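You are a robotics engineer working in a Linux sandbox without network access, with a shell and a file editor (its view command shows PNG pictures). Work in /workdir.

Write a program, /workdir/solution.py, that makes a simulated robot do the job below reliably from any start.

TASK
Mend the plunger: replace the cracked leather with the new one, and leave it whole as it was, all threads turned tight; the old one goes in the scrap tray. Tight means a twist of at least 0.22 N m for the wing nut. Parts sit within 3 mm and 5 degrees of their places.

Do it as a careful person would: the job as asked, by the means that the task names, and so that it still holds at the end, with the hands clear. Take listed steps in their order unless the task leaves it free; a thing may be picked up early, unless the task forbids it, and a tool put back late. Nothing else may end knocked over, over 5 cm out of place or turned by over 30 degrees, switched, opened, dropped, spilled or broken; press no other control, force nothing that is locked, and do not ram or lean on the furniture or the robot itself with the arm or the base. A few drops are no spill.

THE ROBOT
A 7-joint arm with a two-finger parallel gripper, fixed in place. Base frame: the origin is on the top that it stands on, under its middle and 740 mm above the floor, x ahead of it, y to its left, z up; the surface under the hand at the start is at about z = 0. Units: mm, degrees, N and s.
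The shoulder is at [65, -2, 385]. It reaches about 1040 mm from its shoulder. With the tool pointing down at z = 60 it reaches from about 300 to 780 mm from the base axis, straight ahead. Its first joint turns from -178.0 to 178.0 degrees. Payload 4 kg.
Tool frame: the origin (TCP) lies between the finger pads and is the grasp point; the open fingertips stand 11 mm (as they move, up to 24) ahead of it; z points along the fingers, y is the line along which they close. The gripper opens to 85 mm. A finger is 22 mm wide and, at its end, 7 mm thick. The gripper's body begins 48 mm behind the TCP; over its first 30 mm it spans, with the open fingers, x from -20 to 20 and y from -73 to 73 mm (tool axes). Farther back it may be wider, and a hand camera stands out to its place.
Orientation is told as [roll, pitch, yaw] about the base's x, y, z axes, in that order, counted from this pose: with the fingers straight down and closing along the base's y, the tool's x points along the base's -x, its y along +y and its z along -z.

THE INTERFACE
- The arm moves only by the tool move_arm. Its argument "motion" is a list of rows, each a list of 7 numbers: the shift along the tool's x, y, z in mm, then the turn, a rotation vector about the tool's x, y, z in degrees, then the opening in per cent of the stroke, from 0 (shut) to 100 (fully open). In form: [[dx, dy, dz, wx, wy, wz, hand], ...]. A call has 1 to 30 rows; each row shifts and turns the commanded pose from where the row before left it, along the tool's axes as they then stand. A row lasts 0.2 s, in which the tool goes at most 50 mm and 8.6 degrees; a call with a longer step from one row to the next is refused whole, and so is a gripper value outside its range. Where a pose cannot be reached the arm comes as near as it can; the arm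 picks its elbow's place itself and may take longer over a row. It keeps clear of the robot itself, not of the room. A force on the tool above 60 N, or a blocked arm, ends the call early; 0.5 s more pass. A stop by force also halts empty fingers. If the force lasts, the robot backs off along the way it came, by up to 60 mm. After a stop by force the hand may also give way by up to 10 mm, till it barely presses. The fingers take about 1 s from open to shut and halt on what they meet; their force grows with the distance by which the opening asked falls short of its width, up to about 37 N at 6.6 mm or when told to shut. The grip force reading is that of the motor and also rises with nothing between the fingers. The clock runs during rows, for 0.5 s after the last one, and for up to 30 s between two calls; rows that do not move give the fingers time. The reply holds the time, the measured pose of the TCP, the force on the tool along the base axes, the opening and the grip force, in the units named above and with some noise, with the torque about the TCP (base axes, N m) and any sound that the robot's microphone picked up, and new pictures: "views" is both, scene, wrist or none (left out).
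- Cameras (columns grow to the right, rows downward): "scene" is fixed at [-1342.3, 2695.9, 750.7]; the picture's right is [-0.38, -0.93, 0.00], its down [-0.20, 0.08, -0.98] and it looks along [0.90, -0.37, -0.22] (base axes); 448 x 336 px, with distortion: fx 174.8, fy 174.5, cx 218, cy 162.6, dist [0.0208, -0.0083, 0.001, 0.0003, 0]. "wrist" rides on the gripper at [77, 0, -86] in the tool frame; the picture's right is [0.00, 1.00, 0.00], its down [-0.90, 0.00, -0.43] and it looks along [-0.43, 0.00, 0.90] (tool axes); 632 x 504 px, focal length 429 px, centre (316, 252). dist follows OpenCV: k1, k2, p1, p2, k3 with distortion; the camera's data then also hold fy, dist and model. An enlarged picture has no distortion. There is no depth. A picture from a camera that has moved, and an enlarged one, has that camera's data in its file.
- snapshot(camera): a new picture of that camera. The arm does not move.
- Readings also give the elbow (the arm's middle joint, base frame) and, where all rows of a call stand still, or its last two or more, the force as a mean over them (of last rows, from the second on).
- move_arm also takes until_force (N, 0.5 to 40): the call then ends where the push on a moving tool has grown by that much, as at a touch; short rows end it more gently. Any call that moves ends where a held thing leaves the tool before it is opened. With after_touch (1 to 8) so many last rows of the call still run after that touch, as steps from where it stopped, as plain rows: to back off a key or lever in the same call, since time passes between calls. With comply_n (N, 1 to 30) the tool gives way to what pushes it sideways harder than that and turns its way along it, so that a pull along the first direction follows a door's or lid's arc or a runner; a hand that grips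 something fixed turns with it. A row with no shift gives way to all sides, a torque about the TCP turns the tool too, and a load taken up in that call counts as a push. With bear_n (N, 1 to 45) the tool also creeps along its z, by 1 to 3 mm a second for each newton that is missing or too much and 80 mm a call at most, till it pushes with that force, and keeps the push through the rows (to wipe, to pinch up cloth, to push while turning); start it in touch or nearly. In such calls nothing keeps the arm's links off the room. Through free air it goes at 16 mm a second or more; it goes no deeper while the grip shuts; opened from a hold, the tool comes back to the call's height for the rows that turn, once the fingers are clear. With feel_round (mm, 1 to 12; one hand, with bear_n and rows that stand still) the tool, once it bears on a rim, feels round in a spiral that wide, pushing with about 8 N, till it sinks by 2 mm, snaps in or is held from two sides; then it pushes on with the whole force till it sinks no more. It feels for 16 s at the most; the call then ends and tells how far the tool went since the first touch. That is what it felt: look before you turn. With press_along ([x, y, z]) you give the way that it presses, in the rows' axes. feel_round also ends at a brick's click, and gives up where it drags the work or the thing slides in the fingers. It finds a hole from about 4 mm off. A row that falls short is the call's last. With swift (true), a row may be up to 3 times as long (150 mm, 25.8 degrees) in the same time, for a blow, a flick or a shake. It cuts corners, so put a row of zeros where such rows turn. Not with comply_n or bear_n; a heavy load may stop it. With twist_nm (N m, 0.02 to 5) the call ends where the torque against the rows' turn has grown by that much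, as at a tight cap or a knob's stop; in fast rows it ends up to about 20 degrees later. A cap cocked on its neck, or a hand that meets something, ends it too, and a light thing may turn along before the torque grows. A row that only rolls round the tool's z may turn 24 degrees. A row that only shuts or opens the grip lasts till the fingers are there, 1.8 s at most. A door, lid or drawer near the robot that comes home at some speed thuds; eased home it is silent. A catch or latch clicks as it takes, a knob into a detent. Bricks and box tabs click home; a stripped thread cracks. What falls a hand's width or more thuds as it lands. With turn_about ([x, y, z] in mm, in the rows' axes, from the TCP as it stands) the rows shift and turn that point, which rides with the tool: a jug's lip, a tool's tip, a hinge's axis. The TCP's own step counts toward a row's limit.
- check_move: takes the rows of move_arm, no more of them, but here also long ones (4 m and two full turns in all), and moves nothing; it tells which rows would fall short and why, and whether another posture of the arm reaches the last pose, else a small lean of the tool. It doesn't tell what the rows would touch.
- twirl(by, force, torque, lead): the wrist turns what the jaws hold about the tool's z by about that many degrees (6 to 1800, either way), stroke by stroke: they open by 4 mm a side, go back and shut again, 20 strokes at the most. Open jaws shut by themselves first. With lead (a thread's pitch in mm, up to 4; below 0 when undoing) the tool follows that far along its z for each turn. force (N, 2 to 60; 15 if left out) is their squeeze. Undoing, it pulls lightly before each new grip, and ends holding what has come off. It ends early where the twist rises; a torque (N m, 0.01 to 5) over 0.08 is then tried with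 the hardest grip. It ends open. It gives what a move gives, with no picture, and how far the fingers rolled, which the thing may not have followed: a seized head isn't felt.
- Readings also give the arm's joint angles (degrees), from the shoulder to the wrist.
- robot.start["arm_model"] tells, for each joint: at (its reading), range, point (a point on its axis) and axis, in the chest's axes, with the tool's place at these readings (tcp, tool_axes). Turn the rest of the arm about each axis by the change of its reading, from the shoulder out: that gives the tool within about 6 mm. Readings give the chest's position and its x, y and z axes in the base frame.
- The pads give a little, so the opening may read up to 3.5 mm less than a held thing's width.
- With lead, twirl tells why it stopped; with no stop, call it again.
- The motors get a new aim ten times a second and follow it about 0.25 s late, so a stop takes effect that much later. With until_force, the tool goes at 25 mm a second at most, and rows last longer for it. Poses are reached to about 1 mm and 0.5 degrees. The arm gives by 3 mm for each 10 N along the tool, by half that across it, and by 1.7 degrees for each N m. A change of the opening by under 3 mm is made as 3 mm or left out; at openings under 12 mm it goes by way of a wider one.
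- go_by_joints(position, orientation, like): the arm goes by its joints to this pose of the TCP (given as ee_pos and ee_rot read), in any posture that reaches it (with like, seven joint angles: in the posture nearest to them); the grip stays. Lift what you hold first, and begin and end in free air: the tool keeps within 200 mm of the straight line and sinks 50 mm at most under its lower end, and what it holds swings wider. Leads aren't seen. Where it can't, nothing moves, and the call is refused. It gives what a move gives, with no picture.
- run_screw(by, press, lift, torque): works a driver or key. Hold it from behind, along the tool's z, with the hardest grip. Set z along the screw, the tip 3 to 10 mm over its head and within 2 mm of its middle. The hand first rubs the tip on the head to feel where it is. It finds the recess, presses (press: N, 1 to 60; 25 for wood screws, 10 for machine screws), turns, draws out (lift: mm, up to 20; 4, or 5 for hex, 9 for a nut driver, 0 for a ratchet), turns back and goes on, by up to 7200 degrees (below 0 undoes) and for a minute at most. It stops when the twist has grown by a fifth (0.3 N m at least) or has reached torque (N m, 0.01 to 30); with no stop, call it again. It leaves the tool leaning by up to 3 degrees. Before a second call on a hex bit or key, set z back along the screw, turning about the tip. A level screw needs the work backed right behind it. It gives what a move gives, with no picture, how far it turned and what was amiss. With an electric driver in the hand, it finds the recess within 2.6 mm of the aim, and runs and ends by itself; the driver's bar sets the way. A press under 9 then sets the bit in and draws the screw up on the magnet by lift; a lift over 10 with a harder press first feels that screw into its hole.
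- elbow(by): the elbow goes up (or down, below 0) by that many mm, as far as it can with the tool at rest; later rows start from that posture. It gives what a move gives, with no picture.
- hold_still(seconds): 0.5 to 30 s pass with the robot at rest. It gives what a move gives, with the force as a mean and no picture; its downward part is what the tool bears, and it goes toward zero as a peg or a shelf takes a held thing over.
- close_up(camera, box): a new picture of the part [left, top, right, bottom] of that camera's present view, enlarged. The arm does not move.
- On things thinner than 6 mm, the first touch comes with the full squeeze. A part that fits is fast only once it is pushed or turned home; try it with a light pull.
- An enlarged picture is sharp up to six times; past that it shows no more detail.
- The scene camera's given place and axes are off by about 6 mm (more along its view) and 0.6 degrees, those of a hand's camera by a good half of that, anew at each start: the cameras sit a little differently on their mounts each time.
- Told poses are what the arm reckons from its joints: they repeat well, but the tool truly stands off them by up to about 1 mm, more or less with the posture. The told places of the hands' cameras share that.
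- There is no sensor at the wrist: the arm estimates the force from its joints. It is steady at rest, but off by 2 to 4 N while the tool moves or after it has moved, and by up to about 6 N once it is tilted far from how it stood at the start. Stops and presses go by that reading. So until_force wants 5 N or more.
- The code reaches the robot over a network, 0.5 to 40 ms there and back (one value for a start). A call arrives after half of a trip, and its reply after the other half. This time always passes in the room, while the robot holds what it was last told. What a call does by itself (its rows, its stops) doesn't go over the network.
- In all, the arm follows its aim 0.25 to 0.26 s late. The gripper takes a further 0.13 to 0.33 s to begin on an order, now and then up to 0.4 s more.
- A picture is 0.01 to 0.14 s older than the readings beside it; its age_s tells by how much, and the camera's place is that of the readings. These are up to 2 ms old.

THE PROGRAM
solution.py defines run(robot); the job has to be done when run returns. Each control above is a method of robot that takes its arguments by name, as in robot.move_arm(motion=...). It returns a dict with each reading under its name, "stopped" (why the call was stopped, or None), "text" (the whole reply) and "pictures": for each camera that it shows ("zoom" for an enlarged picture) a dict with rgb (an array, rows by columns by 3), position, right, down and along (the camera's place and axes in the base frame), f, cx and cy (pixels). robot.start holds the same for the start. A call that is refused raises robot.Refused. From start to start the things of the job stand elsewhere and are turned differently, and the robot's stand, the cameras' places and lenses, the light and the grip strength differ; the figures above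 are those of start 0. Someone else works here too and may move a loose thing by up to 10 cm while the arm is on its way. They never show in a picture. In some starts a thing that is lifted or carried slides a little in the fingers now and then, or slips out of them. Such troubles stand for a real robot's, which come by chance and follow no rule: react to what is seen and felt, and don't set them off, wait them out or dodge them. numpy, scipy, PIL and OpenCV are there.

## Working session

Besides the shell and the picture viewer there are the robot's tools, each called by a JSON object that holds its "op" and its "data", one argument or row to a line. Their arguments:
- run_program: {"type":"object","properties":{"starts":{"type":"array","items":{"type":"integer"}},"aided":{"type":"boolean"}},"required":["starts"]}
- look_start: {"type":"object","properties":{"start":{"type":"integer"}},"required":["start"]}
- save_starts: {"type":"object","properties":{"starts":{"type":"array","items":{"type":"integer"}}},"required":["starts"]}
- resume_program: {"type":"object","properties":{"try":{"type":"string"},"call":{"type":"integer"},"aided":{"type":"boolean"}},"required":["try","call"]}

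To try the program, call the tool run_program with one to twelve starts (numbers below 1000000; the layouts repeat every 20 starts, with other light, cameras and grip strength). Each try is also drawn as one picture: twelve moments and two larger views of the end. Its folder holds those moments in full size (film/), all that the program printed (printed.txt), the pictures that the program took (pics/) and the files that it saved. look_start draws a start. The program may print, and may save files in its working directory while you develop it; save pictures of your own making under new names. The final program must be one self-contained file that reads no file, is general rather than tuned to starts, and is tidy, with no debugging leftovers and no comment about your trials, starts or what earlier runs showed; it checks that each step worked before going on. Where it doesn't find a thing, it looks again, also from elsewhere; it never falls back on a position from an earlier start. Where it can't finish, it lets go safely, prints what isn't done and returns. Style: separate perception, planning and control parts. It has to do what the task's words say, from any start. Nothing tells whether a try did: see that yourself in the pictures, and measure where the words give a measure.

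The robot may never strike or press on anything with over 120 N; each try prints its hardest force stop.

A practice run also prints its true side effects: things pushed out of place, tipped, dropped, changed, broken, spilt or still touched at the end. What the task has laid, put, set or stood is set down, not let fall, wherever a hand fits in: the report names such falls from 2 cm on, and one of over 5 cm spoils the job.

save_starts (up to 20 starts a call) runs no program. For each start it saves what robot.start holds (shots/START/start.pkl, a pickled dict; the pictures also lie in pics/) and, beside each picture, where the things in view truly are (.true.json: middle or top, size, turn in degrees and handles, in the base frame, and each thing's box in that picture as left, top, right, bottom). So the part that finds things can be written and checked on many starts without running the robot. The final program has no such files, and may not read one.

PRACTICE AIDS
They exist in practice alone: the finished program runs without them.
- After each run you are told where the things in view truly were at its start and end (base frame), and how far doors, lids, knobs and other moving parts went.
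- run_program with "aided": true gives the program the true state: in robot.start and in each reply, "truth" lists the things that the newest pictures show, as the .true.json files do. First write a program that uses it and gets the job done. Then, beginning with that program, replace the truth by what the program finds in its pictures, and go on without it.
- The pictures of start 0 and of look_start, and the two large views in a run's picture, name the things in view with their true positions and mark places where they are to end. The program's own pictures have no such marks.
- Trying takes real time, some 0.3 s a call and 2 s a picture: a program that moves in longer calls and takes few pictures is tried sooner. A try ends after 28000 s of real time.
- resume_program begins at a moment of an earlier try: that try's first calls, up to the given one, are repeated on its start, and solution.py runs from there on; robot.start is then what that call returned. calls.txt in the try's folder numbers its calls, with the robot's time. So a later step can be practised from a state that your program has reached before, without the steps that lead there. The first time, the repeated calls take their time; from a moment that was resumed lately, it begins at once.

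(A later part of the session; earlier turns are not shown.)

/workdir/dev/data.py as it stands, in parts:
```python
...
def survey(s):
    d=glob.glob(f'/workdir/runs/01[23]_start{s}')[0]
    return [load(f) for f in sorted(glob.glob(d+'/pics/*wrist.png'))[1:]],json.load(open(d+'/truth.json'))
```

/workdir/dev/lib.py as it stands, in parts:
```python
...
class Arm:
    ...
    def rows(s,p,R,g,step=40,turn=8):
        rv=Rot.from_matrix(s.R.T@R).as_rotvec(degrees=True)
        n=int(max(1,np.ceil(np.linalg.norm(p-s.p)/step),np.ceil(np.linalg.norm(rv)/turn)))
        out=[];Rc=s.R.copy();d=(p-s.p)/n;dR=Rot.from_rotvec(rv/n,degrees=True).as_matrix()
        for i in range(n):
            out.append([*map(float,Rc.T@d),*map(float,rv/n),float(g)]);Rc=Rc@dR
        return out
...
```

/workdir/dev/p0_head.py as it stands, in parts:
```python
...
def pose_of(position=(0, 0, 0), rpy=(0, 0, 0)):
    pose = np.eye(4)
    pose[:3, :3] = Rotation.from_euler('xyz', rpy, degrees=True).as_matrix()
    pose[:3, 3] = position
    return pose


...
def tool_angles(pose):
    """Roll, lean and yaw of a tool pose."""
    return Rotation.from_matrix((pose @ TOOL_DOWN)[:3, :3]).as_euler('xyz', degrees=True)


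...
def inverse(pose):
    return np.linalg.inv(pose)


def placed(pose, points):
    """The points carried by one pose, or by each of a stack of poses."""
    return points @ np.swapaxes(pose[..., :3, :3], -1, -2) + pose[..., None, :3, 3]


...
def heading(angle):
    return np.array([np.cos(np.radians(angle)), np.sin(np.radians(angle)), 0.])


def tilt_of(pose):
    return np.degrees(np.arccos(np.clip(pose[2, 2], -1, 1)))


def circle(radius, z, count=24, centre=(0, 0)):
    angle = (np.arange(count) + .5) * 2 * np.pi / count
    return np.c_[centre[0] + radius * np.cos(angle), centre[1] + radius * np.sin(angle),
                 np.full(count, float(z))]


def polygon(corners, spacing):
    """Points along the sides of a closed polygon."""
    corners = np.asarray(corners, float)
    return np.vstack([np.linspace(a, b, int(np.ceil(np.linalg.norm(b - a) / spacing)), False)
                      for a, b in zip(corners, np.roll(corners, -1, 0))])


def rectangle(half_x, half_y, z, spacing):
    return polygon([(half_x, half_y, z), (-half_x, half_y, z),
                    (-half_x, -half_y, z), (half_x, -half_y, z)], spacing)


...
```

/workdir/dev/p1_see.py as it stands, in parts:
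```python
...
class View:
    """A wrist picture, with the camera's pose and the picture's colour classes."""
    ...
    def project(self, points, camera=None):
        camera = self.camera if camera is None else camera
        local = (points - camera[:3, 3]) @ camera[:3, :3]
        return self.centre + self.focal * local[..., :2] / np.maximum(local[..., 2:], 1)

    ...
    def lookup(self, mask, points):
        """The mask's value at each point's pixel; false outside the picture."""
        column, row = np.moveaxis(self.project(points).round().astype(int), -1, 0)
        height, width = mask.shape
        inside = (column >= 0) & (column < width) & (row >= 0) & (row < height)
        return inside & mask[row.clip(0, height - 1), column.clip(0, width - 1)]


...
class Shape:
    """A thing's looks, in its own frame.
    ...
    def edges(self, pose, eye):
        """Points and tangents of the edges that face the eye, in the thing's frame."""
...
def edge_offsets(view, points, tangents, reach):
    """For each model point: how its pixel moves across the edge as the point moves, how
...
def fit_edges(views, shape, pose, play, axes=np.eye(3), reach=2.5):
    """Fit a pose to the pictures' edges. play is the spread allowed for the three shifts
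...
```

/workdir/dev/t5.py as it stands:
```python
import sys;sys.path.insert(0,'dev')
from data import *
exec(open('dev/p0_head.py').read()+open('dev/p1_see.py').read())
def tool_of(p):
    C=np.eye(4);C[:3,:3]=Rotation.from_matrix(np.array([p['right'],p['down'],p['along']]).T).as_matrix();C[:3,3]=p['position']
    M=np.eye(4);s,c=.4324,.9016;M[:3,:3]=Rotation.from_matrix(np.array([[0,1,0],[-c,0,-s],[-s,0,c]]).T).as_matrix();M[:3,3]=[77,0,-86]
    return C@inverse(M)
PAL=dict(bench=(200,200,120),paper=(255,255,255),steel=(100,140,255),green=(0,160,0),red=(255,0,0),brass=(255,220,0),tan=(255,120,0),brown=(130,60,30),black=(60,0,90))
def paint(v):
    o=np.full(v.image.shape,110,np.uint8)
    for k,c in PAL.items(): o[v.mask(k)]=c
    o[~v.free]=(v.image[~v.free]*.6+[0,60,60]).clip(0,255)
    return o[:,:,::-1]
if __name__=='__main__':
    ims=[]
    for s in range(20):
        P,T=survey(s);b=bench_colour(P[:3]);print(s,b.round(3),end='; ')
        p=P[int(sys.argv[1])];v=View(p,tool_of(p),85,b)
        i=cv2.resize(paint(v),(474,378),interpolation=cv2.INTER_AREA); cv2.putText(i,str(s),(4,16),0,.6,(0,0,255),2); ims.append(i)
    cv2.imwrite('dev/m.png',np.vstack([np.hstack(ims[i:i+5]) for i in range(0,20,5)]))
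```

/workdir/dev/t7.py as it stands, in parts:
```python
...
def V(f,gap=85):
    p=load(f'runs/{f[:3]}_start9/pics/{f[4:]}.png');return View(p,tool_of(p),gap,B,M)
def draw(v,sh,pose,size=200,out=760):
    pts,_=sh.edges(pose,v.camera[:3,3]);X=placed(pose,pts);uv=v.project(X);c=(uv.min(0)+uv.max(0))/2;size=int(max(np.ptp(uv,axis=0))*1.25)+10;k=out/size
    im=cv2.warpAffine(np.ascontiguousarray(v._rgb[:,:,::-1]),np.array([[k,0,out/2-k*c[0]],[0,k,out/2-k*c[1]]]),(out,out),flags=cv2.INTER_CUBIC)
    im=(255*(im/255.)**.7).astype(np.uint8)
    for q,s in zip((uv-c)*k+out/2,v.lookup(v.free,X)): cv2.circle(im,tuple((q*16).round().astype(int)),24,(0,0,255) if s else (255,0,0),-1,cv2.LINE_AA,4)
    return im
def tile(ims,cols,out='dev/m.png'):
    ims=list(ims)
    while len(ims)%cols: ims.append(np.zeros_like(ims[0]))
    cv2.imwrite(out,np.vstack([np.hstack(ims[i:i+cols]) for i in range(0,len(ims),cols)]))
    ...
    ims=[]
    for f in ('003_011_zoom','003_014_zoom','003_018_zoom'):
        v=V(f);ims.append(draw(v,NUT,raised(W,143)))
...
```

View /workdir/dev/m.png

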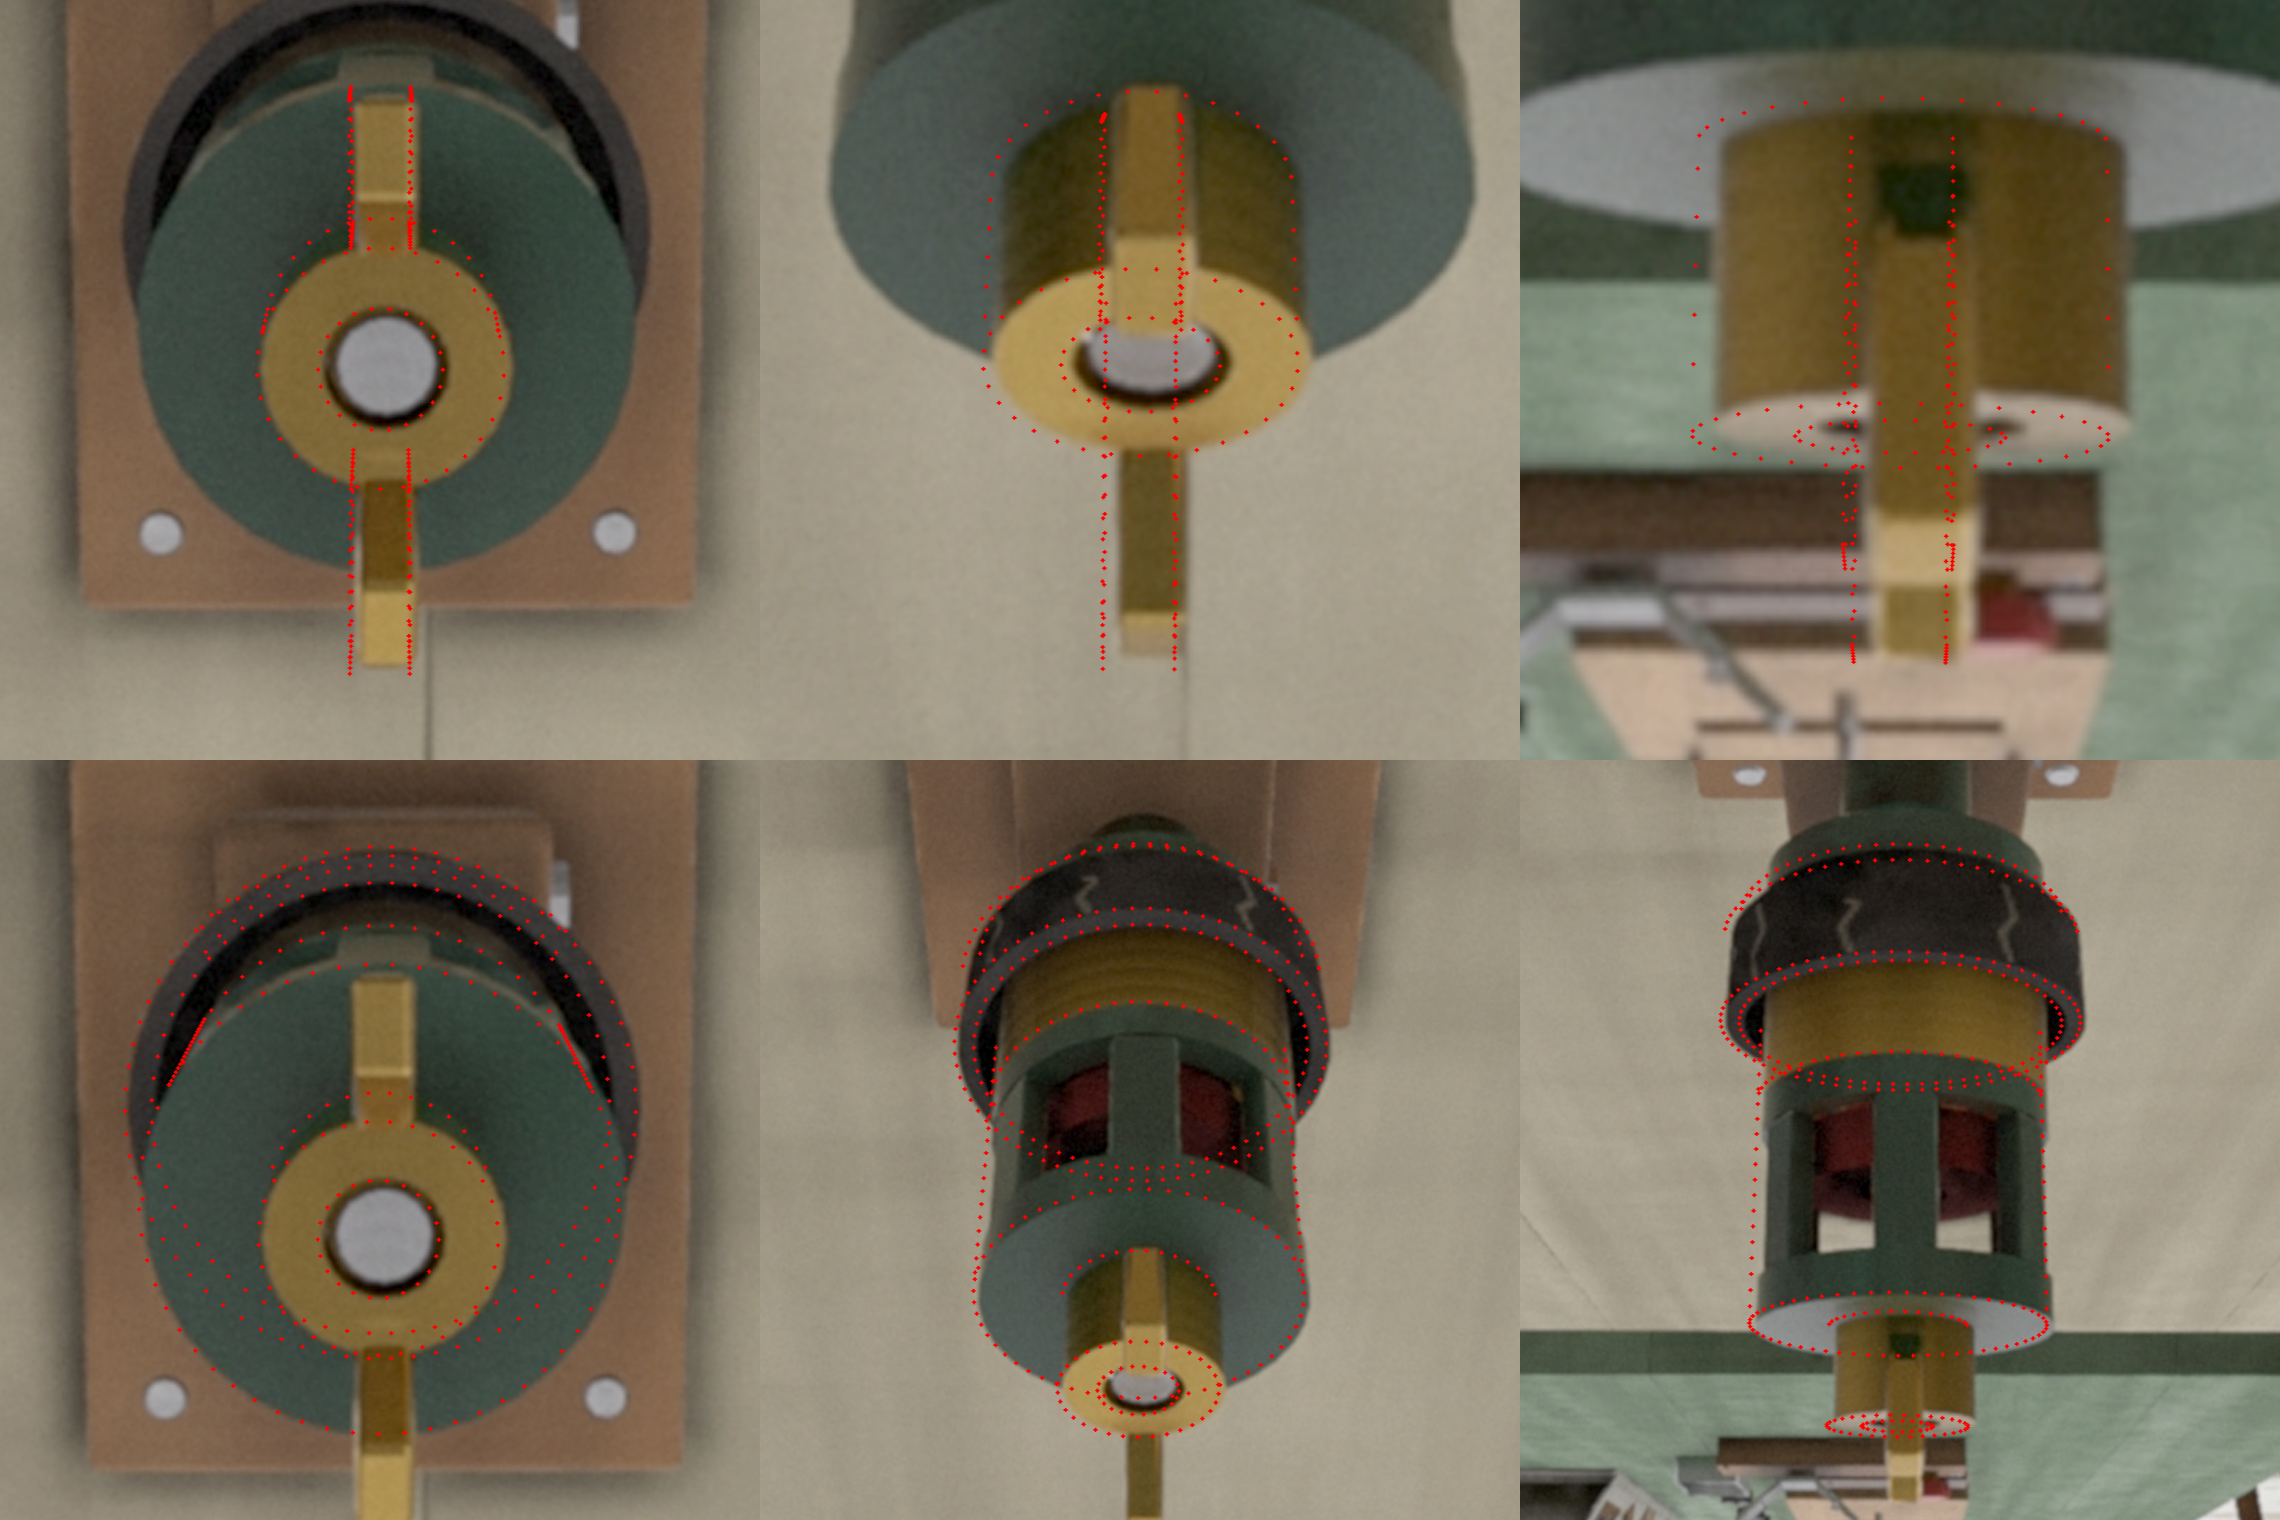

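```bash
cd /workdir; cat > dev/t8.py <<'E'
import sys;sys.path.insert(0,'dev')
from t7 import *
def dims(items,spec,walls,free,name):
    spec=[list(s) for s in spec]
    for it in range(4):
        sh=Shape([],[rim(*s) for s in spec],walls);rows=[];rhs=[];wts=[];n=len(spec);qs=[]
        for k,(v,pose) in enumerate(items):
            pose,q=fit_edges([v],sh,pose,(3,3,3,1,1,0),reach=2 if it==0 else 1);items[k]=(v,pose);qs.append(q)
            for j,s in enumerate(spec):
                p,t=Shape([],[rim(*s)]).edges(pose,v.camera[:3,3]);X=placed(pose,p);ok=v.lookup(v.free,X)
                if ok.sum()<3: continue
                sl,off,cl=edge_offsets(v,X[ok],t[ok]@pose[:3,:3].T,.7)
                r=np.zeros((ok.sum(),2*n+3*len(items)));rad=np.cross(t[ok],UP)@pose[:3,:3].T
                r[:,2*j]=(sl*rad).sum(1);r[:,2*j+1]=sl@pose[:3,2];r[:,2*n+3*k:2*n+3*k+3]=sl
                rows.append(r);rhs.append(off);wts.append(cl)
        A,b,w=np.vstack(rows),np.hstack(rhs),np.hstack(wts);x=np.zeros(A.shape[1]);pr=np.r_[np.where(np.ravel(free),.3,1e6),np.full(3*len(items),.01)]
        for i in range(8):
            ww=w/(1+((b-A@x)/.6)**2)**2;x=np.linalg.solve(A.T*ww@A+np.diag(pr),A.T*ww@b)
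        for j,s in enumerate(spec): s[0]+=x[2*j];s[1]+=x[2*j+1]
    print(name,np.array([s[:2] for s in spec]).tolist().__repr__() and [(round(float(s[0]),2),round(float(s[1]),2)) for s in spec],np.array(qs))
    for v,p in items: print('   ',p[:3,3],tilt_of(p).round(1),'in tool',(inverse(v.tool)@p)[:3,3])
    return [draw(v,sh,p,out=480) for v,p in items]
W=pose_of((450.34,279.17,0),(0,0,180))
def H(v,z,x=0): return pose_of(v.tool[:3,3]+(0,0,-z)+x*heading(tool_angles(v.tool)[2]))
ims=[]
ims+=dims([(V(f),W) for f in('003_011_zoom','003_014_zoom','003_018_zoom')],[(22.5,143,1,1),(10.5,157.5,1,1),(5.1,157.5,1),(10.5,143.3,-1,1),(22.5,107,-1,1),(29,94,1,1),(26,94,1),(26.5,75,-1,1)],[],[(0,0),(1,1),(1,1),(0,1),(0,1),(1,1),(1,0),(1,1)],'stack')
ims+=dims([(V(f),W) for f in('006_120_zoom',)],[(22.5,143,1,1),(4.2,157,1,1),(22.5,107,-1,1),(29,94,1,1),(26,94,1)],[],[(0,0),(1,1),(0,0),(0,0),(0,0)],'stud')
it=[(V(f,44.4),0) for f in('006_133_wrist','006_138_wrist')];it=[(v,H(v,31)) for v,_ in it]
ims+=dims(it,[(22.5,36,1,1),(5.5,36,1),(22.5,0,-1,1)],[],[(0,0),(1,0),(0,1)],'cage')
it=[(V(f,44.9),0) for f in('006_159_wrist','006_163_wrist')];it=[(v,H(v,39)) for v,_ in it]
ims+=dims(it,[(22.5,28,1,1),(5.5,28,1),(22.5,0,-1,1)],[],[(0,0),(1,0),(0,1)],'ring')
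v=V('007_210_wrist');v2=V('003_023_zoom');v3=V('007_207_wrist');L=pose_of((513,434,0))
ims+=dims([(v,L),(v2,L),(v3,L)],[(29,19,1,1),(26,19,1),(5.5,4,1),(26.5,0,-1,1)],[],[(0,0),(1,0),(1,1),(1,0)],'leather')
v=V('008_304_zoom',20.6);v2=V('006_106_wrist',20.6);v3=V('006_104_wrist',20.6);v4=V('006_111_wrist',20.6)
ims+=dims([(x,H(x,26)) for x in (v,v2,v3,v4)],[(10.5,14,1,1),(5.1,14,1),(10.5,0,-1,1)],[],[(0,0),(1,0),(0,1)],'nut')
tile(ims,5)
E
python3 dev/t8.py
```

```text
stack [(22.5, 143.0), (10.58, 156.97), (5.31, 157.04), (10.5, 143.17), (22.5, 107.11), (28.92, 93.84), (25.84, 94.0), (26.93, 76.19)] [0.6  0.64 0.69]
    [449.95 279.6    1.56] 0.1 in tool [-64.78  -0.2  252.67]
    [449.35 279.43   1.13] 0.2 in tool [  0.77   0.83 251.62]
    [449.4  279.55   0.67] 0.3 in tool [ 40.51   0.17 225.87]
stud [(22.5, 143.0), (4.31, 156.96), (22.5, 107.0), (29.0, 94.0), (26.0, 94.0)] [0.54]
    [450.81 280.04   1.34] 0.2 in tool [ 46.6   -0.9  224.93]
cage [(22.5, 36.0), (5.51, 36.0), (22.5, -0.02)] [0.83 0.83]
    [450.8  279.17 185.2 ] 0.1 in tool [ 0.4   0.21 30.58]
    [401.87 449.12   1.88] 0.2 in tool [ 0.55  0.19 30.41]
ring [(22.5, 28.0), (5.57, 28.0), (22.5, -0.33)] [0.97 0.97]
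    [450.41 279.68 177.29] 0.6 in tool [ 0.47  0.28 38.74]
    [300.76 480.13   1.89] 0.0 in tool [ 0.09  0.32 38.83]
leather [(29.0, 19.0), (25.86, 19.0), (5.59, 4.01), (26.8, -0.0)] [0.99 0.88 0.88]
    [513.71 432.98   2.51] 0.1 in tool [-12.08   0.49  20.03]
    [512.84 433.69   2.22] 0.1 in tool [-17.69   1.26 121.21]
    [513.67 433.23   2.2 ] 0.2 in tool [-46.3  -11.84 127.02]
nut [(10.5, 14.0), (5.39, 14.0), (10.5, -0.02)] [0.8  0.81 0.2  0.15]
    [450.08 281.01 166.52] 0.7 in tool [ 1.14  0.29 24.4 ]
    [450.49 280.68 190.05] 0.1 in tool [ 0.8   0.35 29.31]
    [448.69 277.54 163.16] 0.2 in tool [-1.4  -2.47 26.29]
    [351.19 420.63   6.91] 0.1 in tool [ 0.85  0.33 24.2 ]
```

View /workdir/dev/m.png

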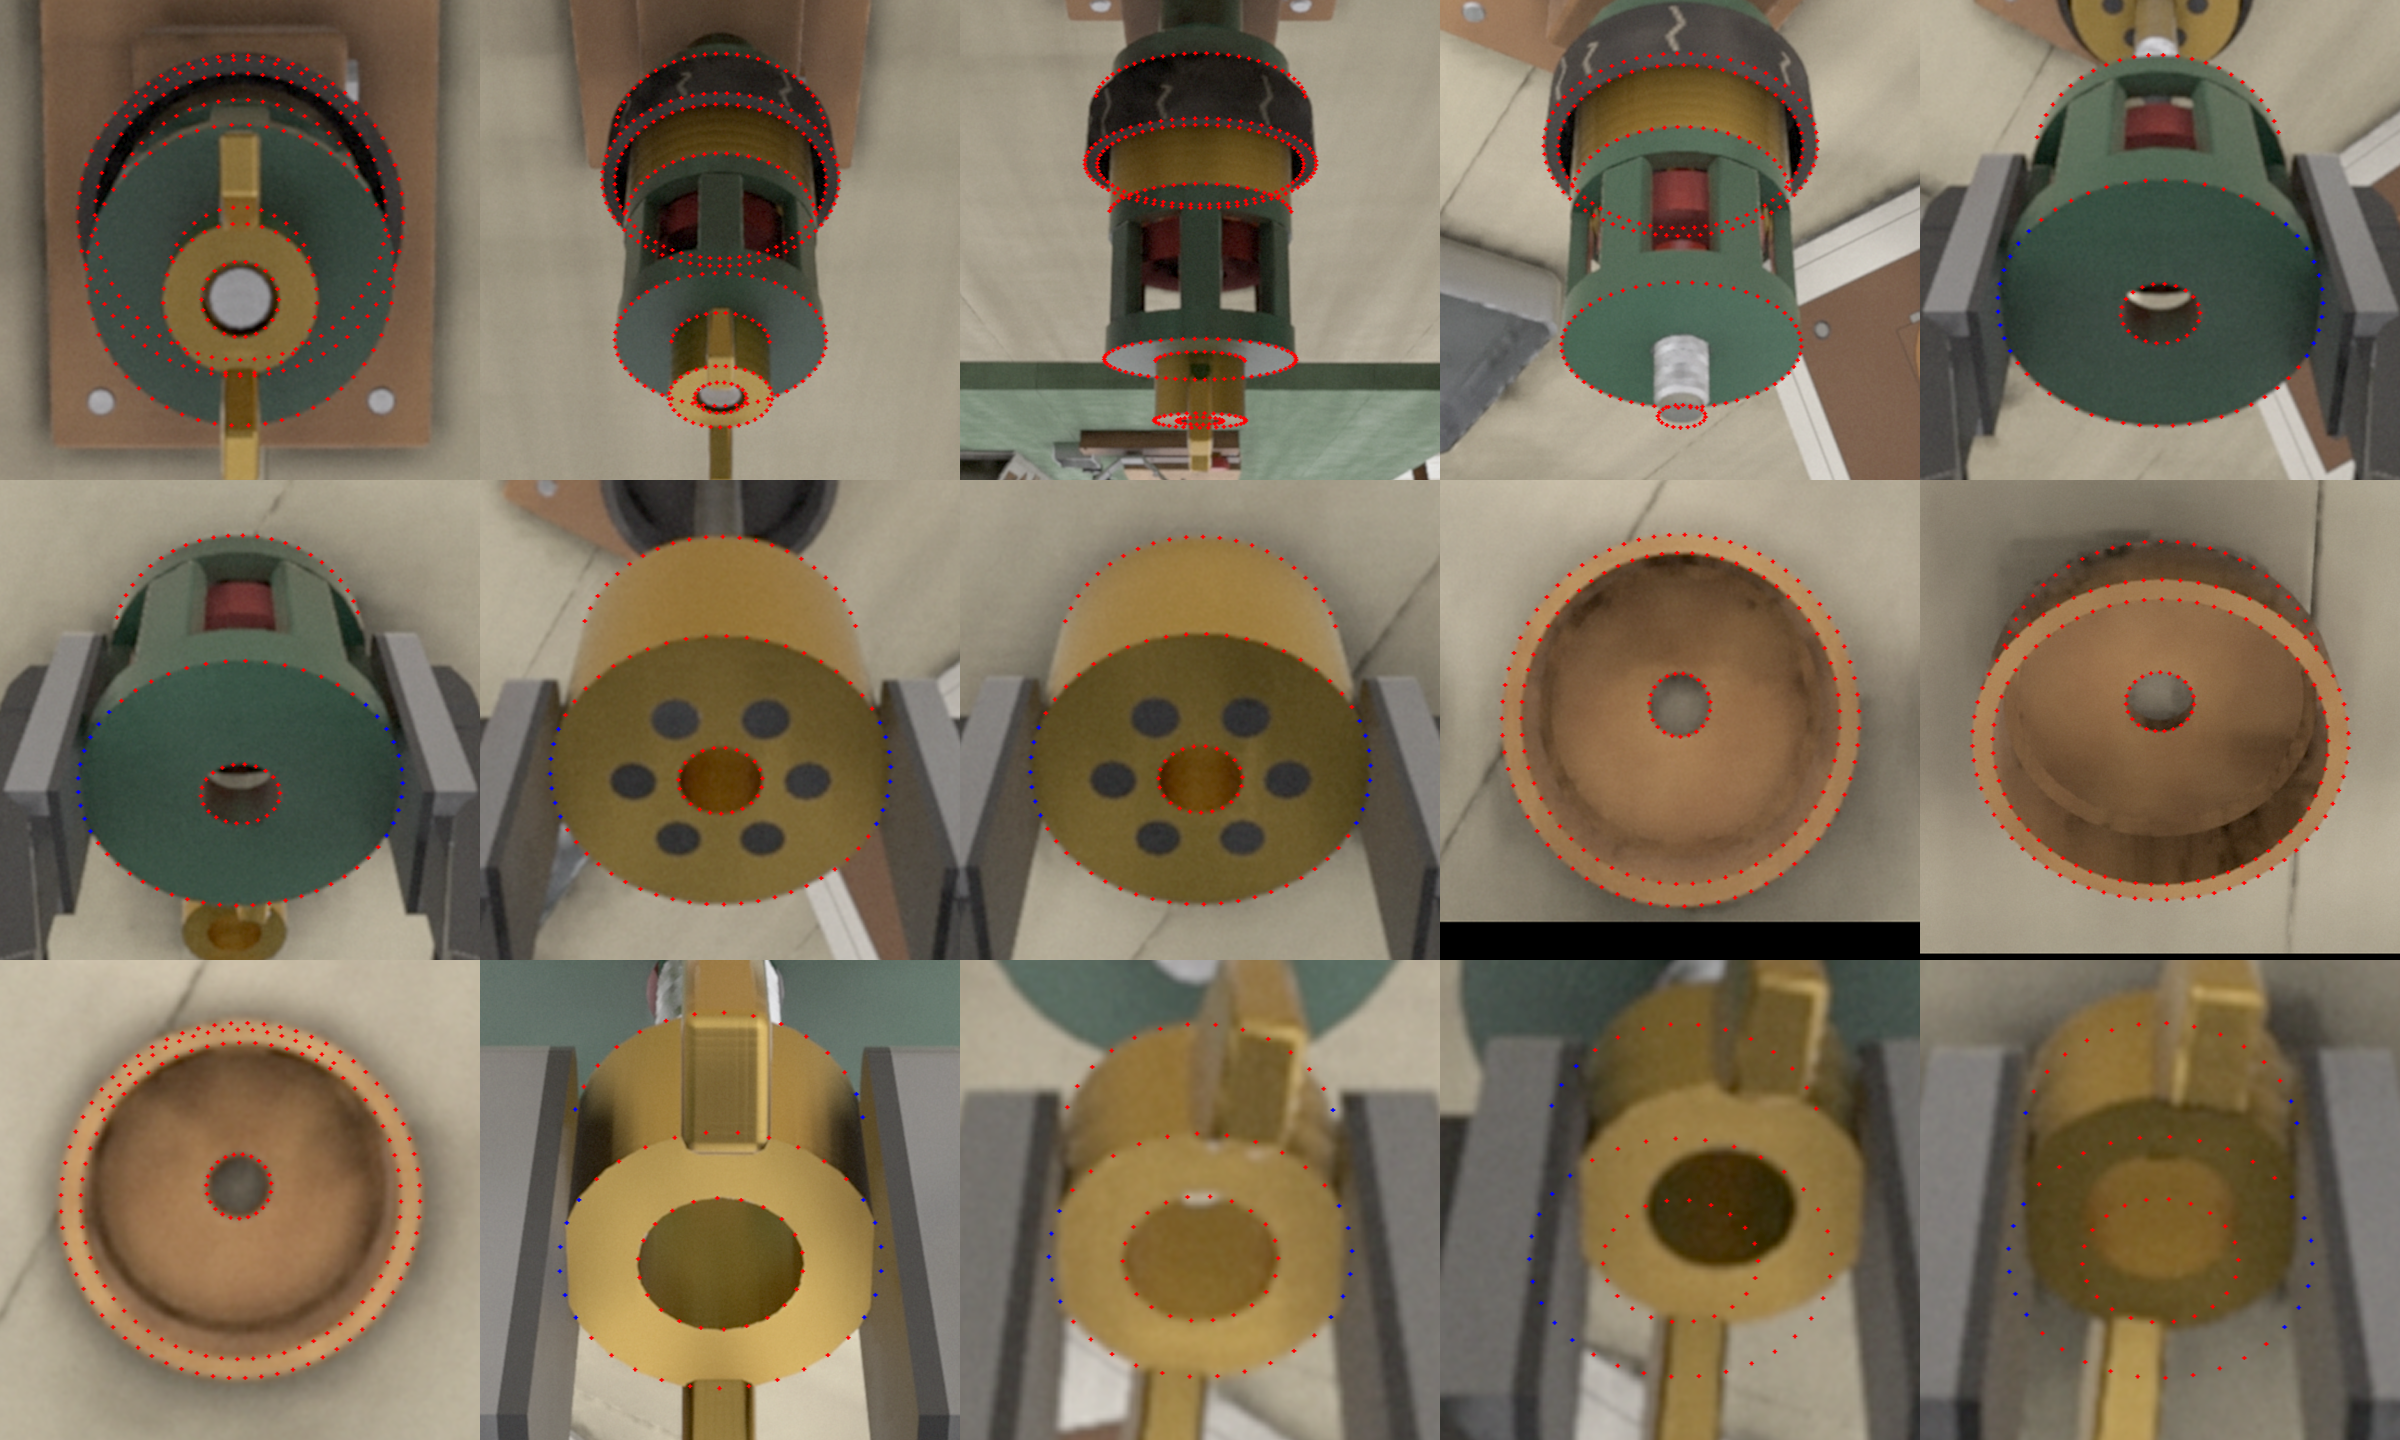

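```bash
cd /workdir; cat > dev/t9.py <<'E'
import sys;sys.path.insert(0,'dev')
from t7 import *
ims=[]
for s,k in((9,2),(10,0),(11,2),(19,1),(12,0),(3,2)):
    P,T=survey(s);p=P[k];v=View(p,tool_of(p),85,B)
    im=p['rgb'][:,:,::-1].copy()
    L=T['leaflet'];W=pose_of((*L['centre'][:2],0),(0,0,L['yaw']))
    for X,c in((rectangle(210,96.5,0,10),(0,0,255)),(polygon([(210,-96.5,0),(-210,-96.5,0),(-210,37.5,265),(210,37.5,265)],10),(0,255,0))):
        for q in v.project(placed(W,X)): cv2.circle(im,tuple(q.round().astype(int)),1,c,-1)
    L=T['scrap tray'];W=pose_of((*L['centre'][:2],0),(0,0,L['yaw']))
    for q in v.project(placed(W,rectangle(65,50,25,8))): cv2.circle(im,tuple(q.round().astype(int)),1,(0,0,255),-1)
    L=T['wing nut'];W=pose_of((*L['centre'][:2],0),(0,0,L['yaw']))
    for q in v.project(placed(W,rectangle(70,45,10,8))): cv2.circle(im,tuple(q.round().astype(int)),1,(0,0,255),-1)
    ims.append(cv2.resize(im,None,fx=1.25,fy=1.25))
tile(ims,3)
print({tuple(survey(s)[1]['leaflet']['size']) for s in range(20)})
E
python3 dev/t9.py
```

```text
{(420.0, 193.0, 265.0)}
```

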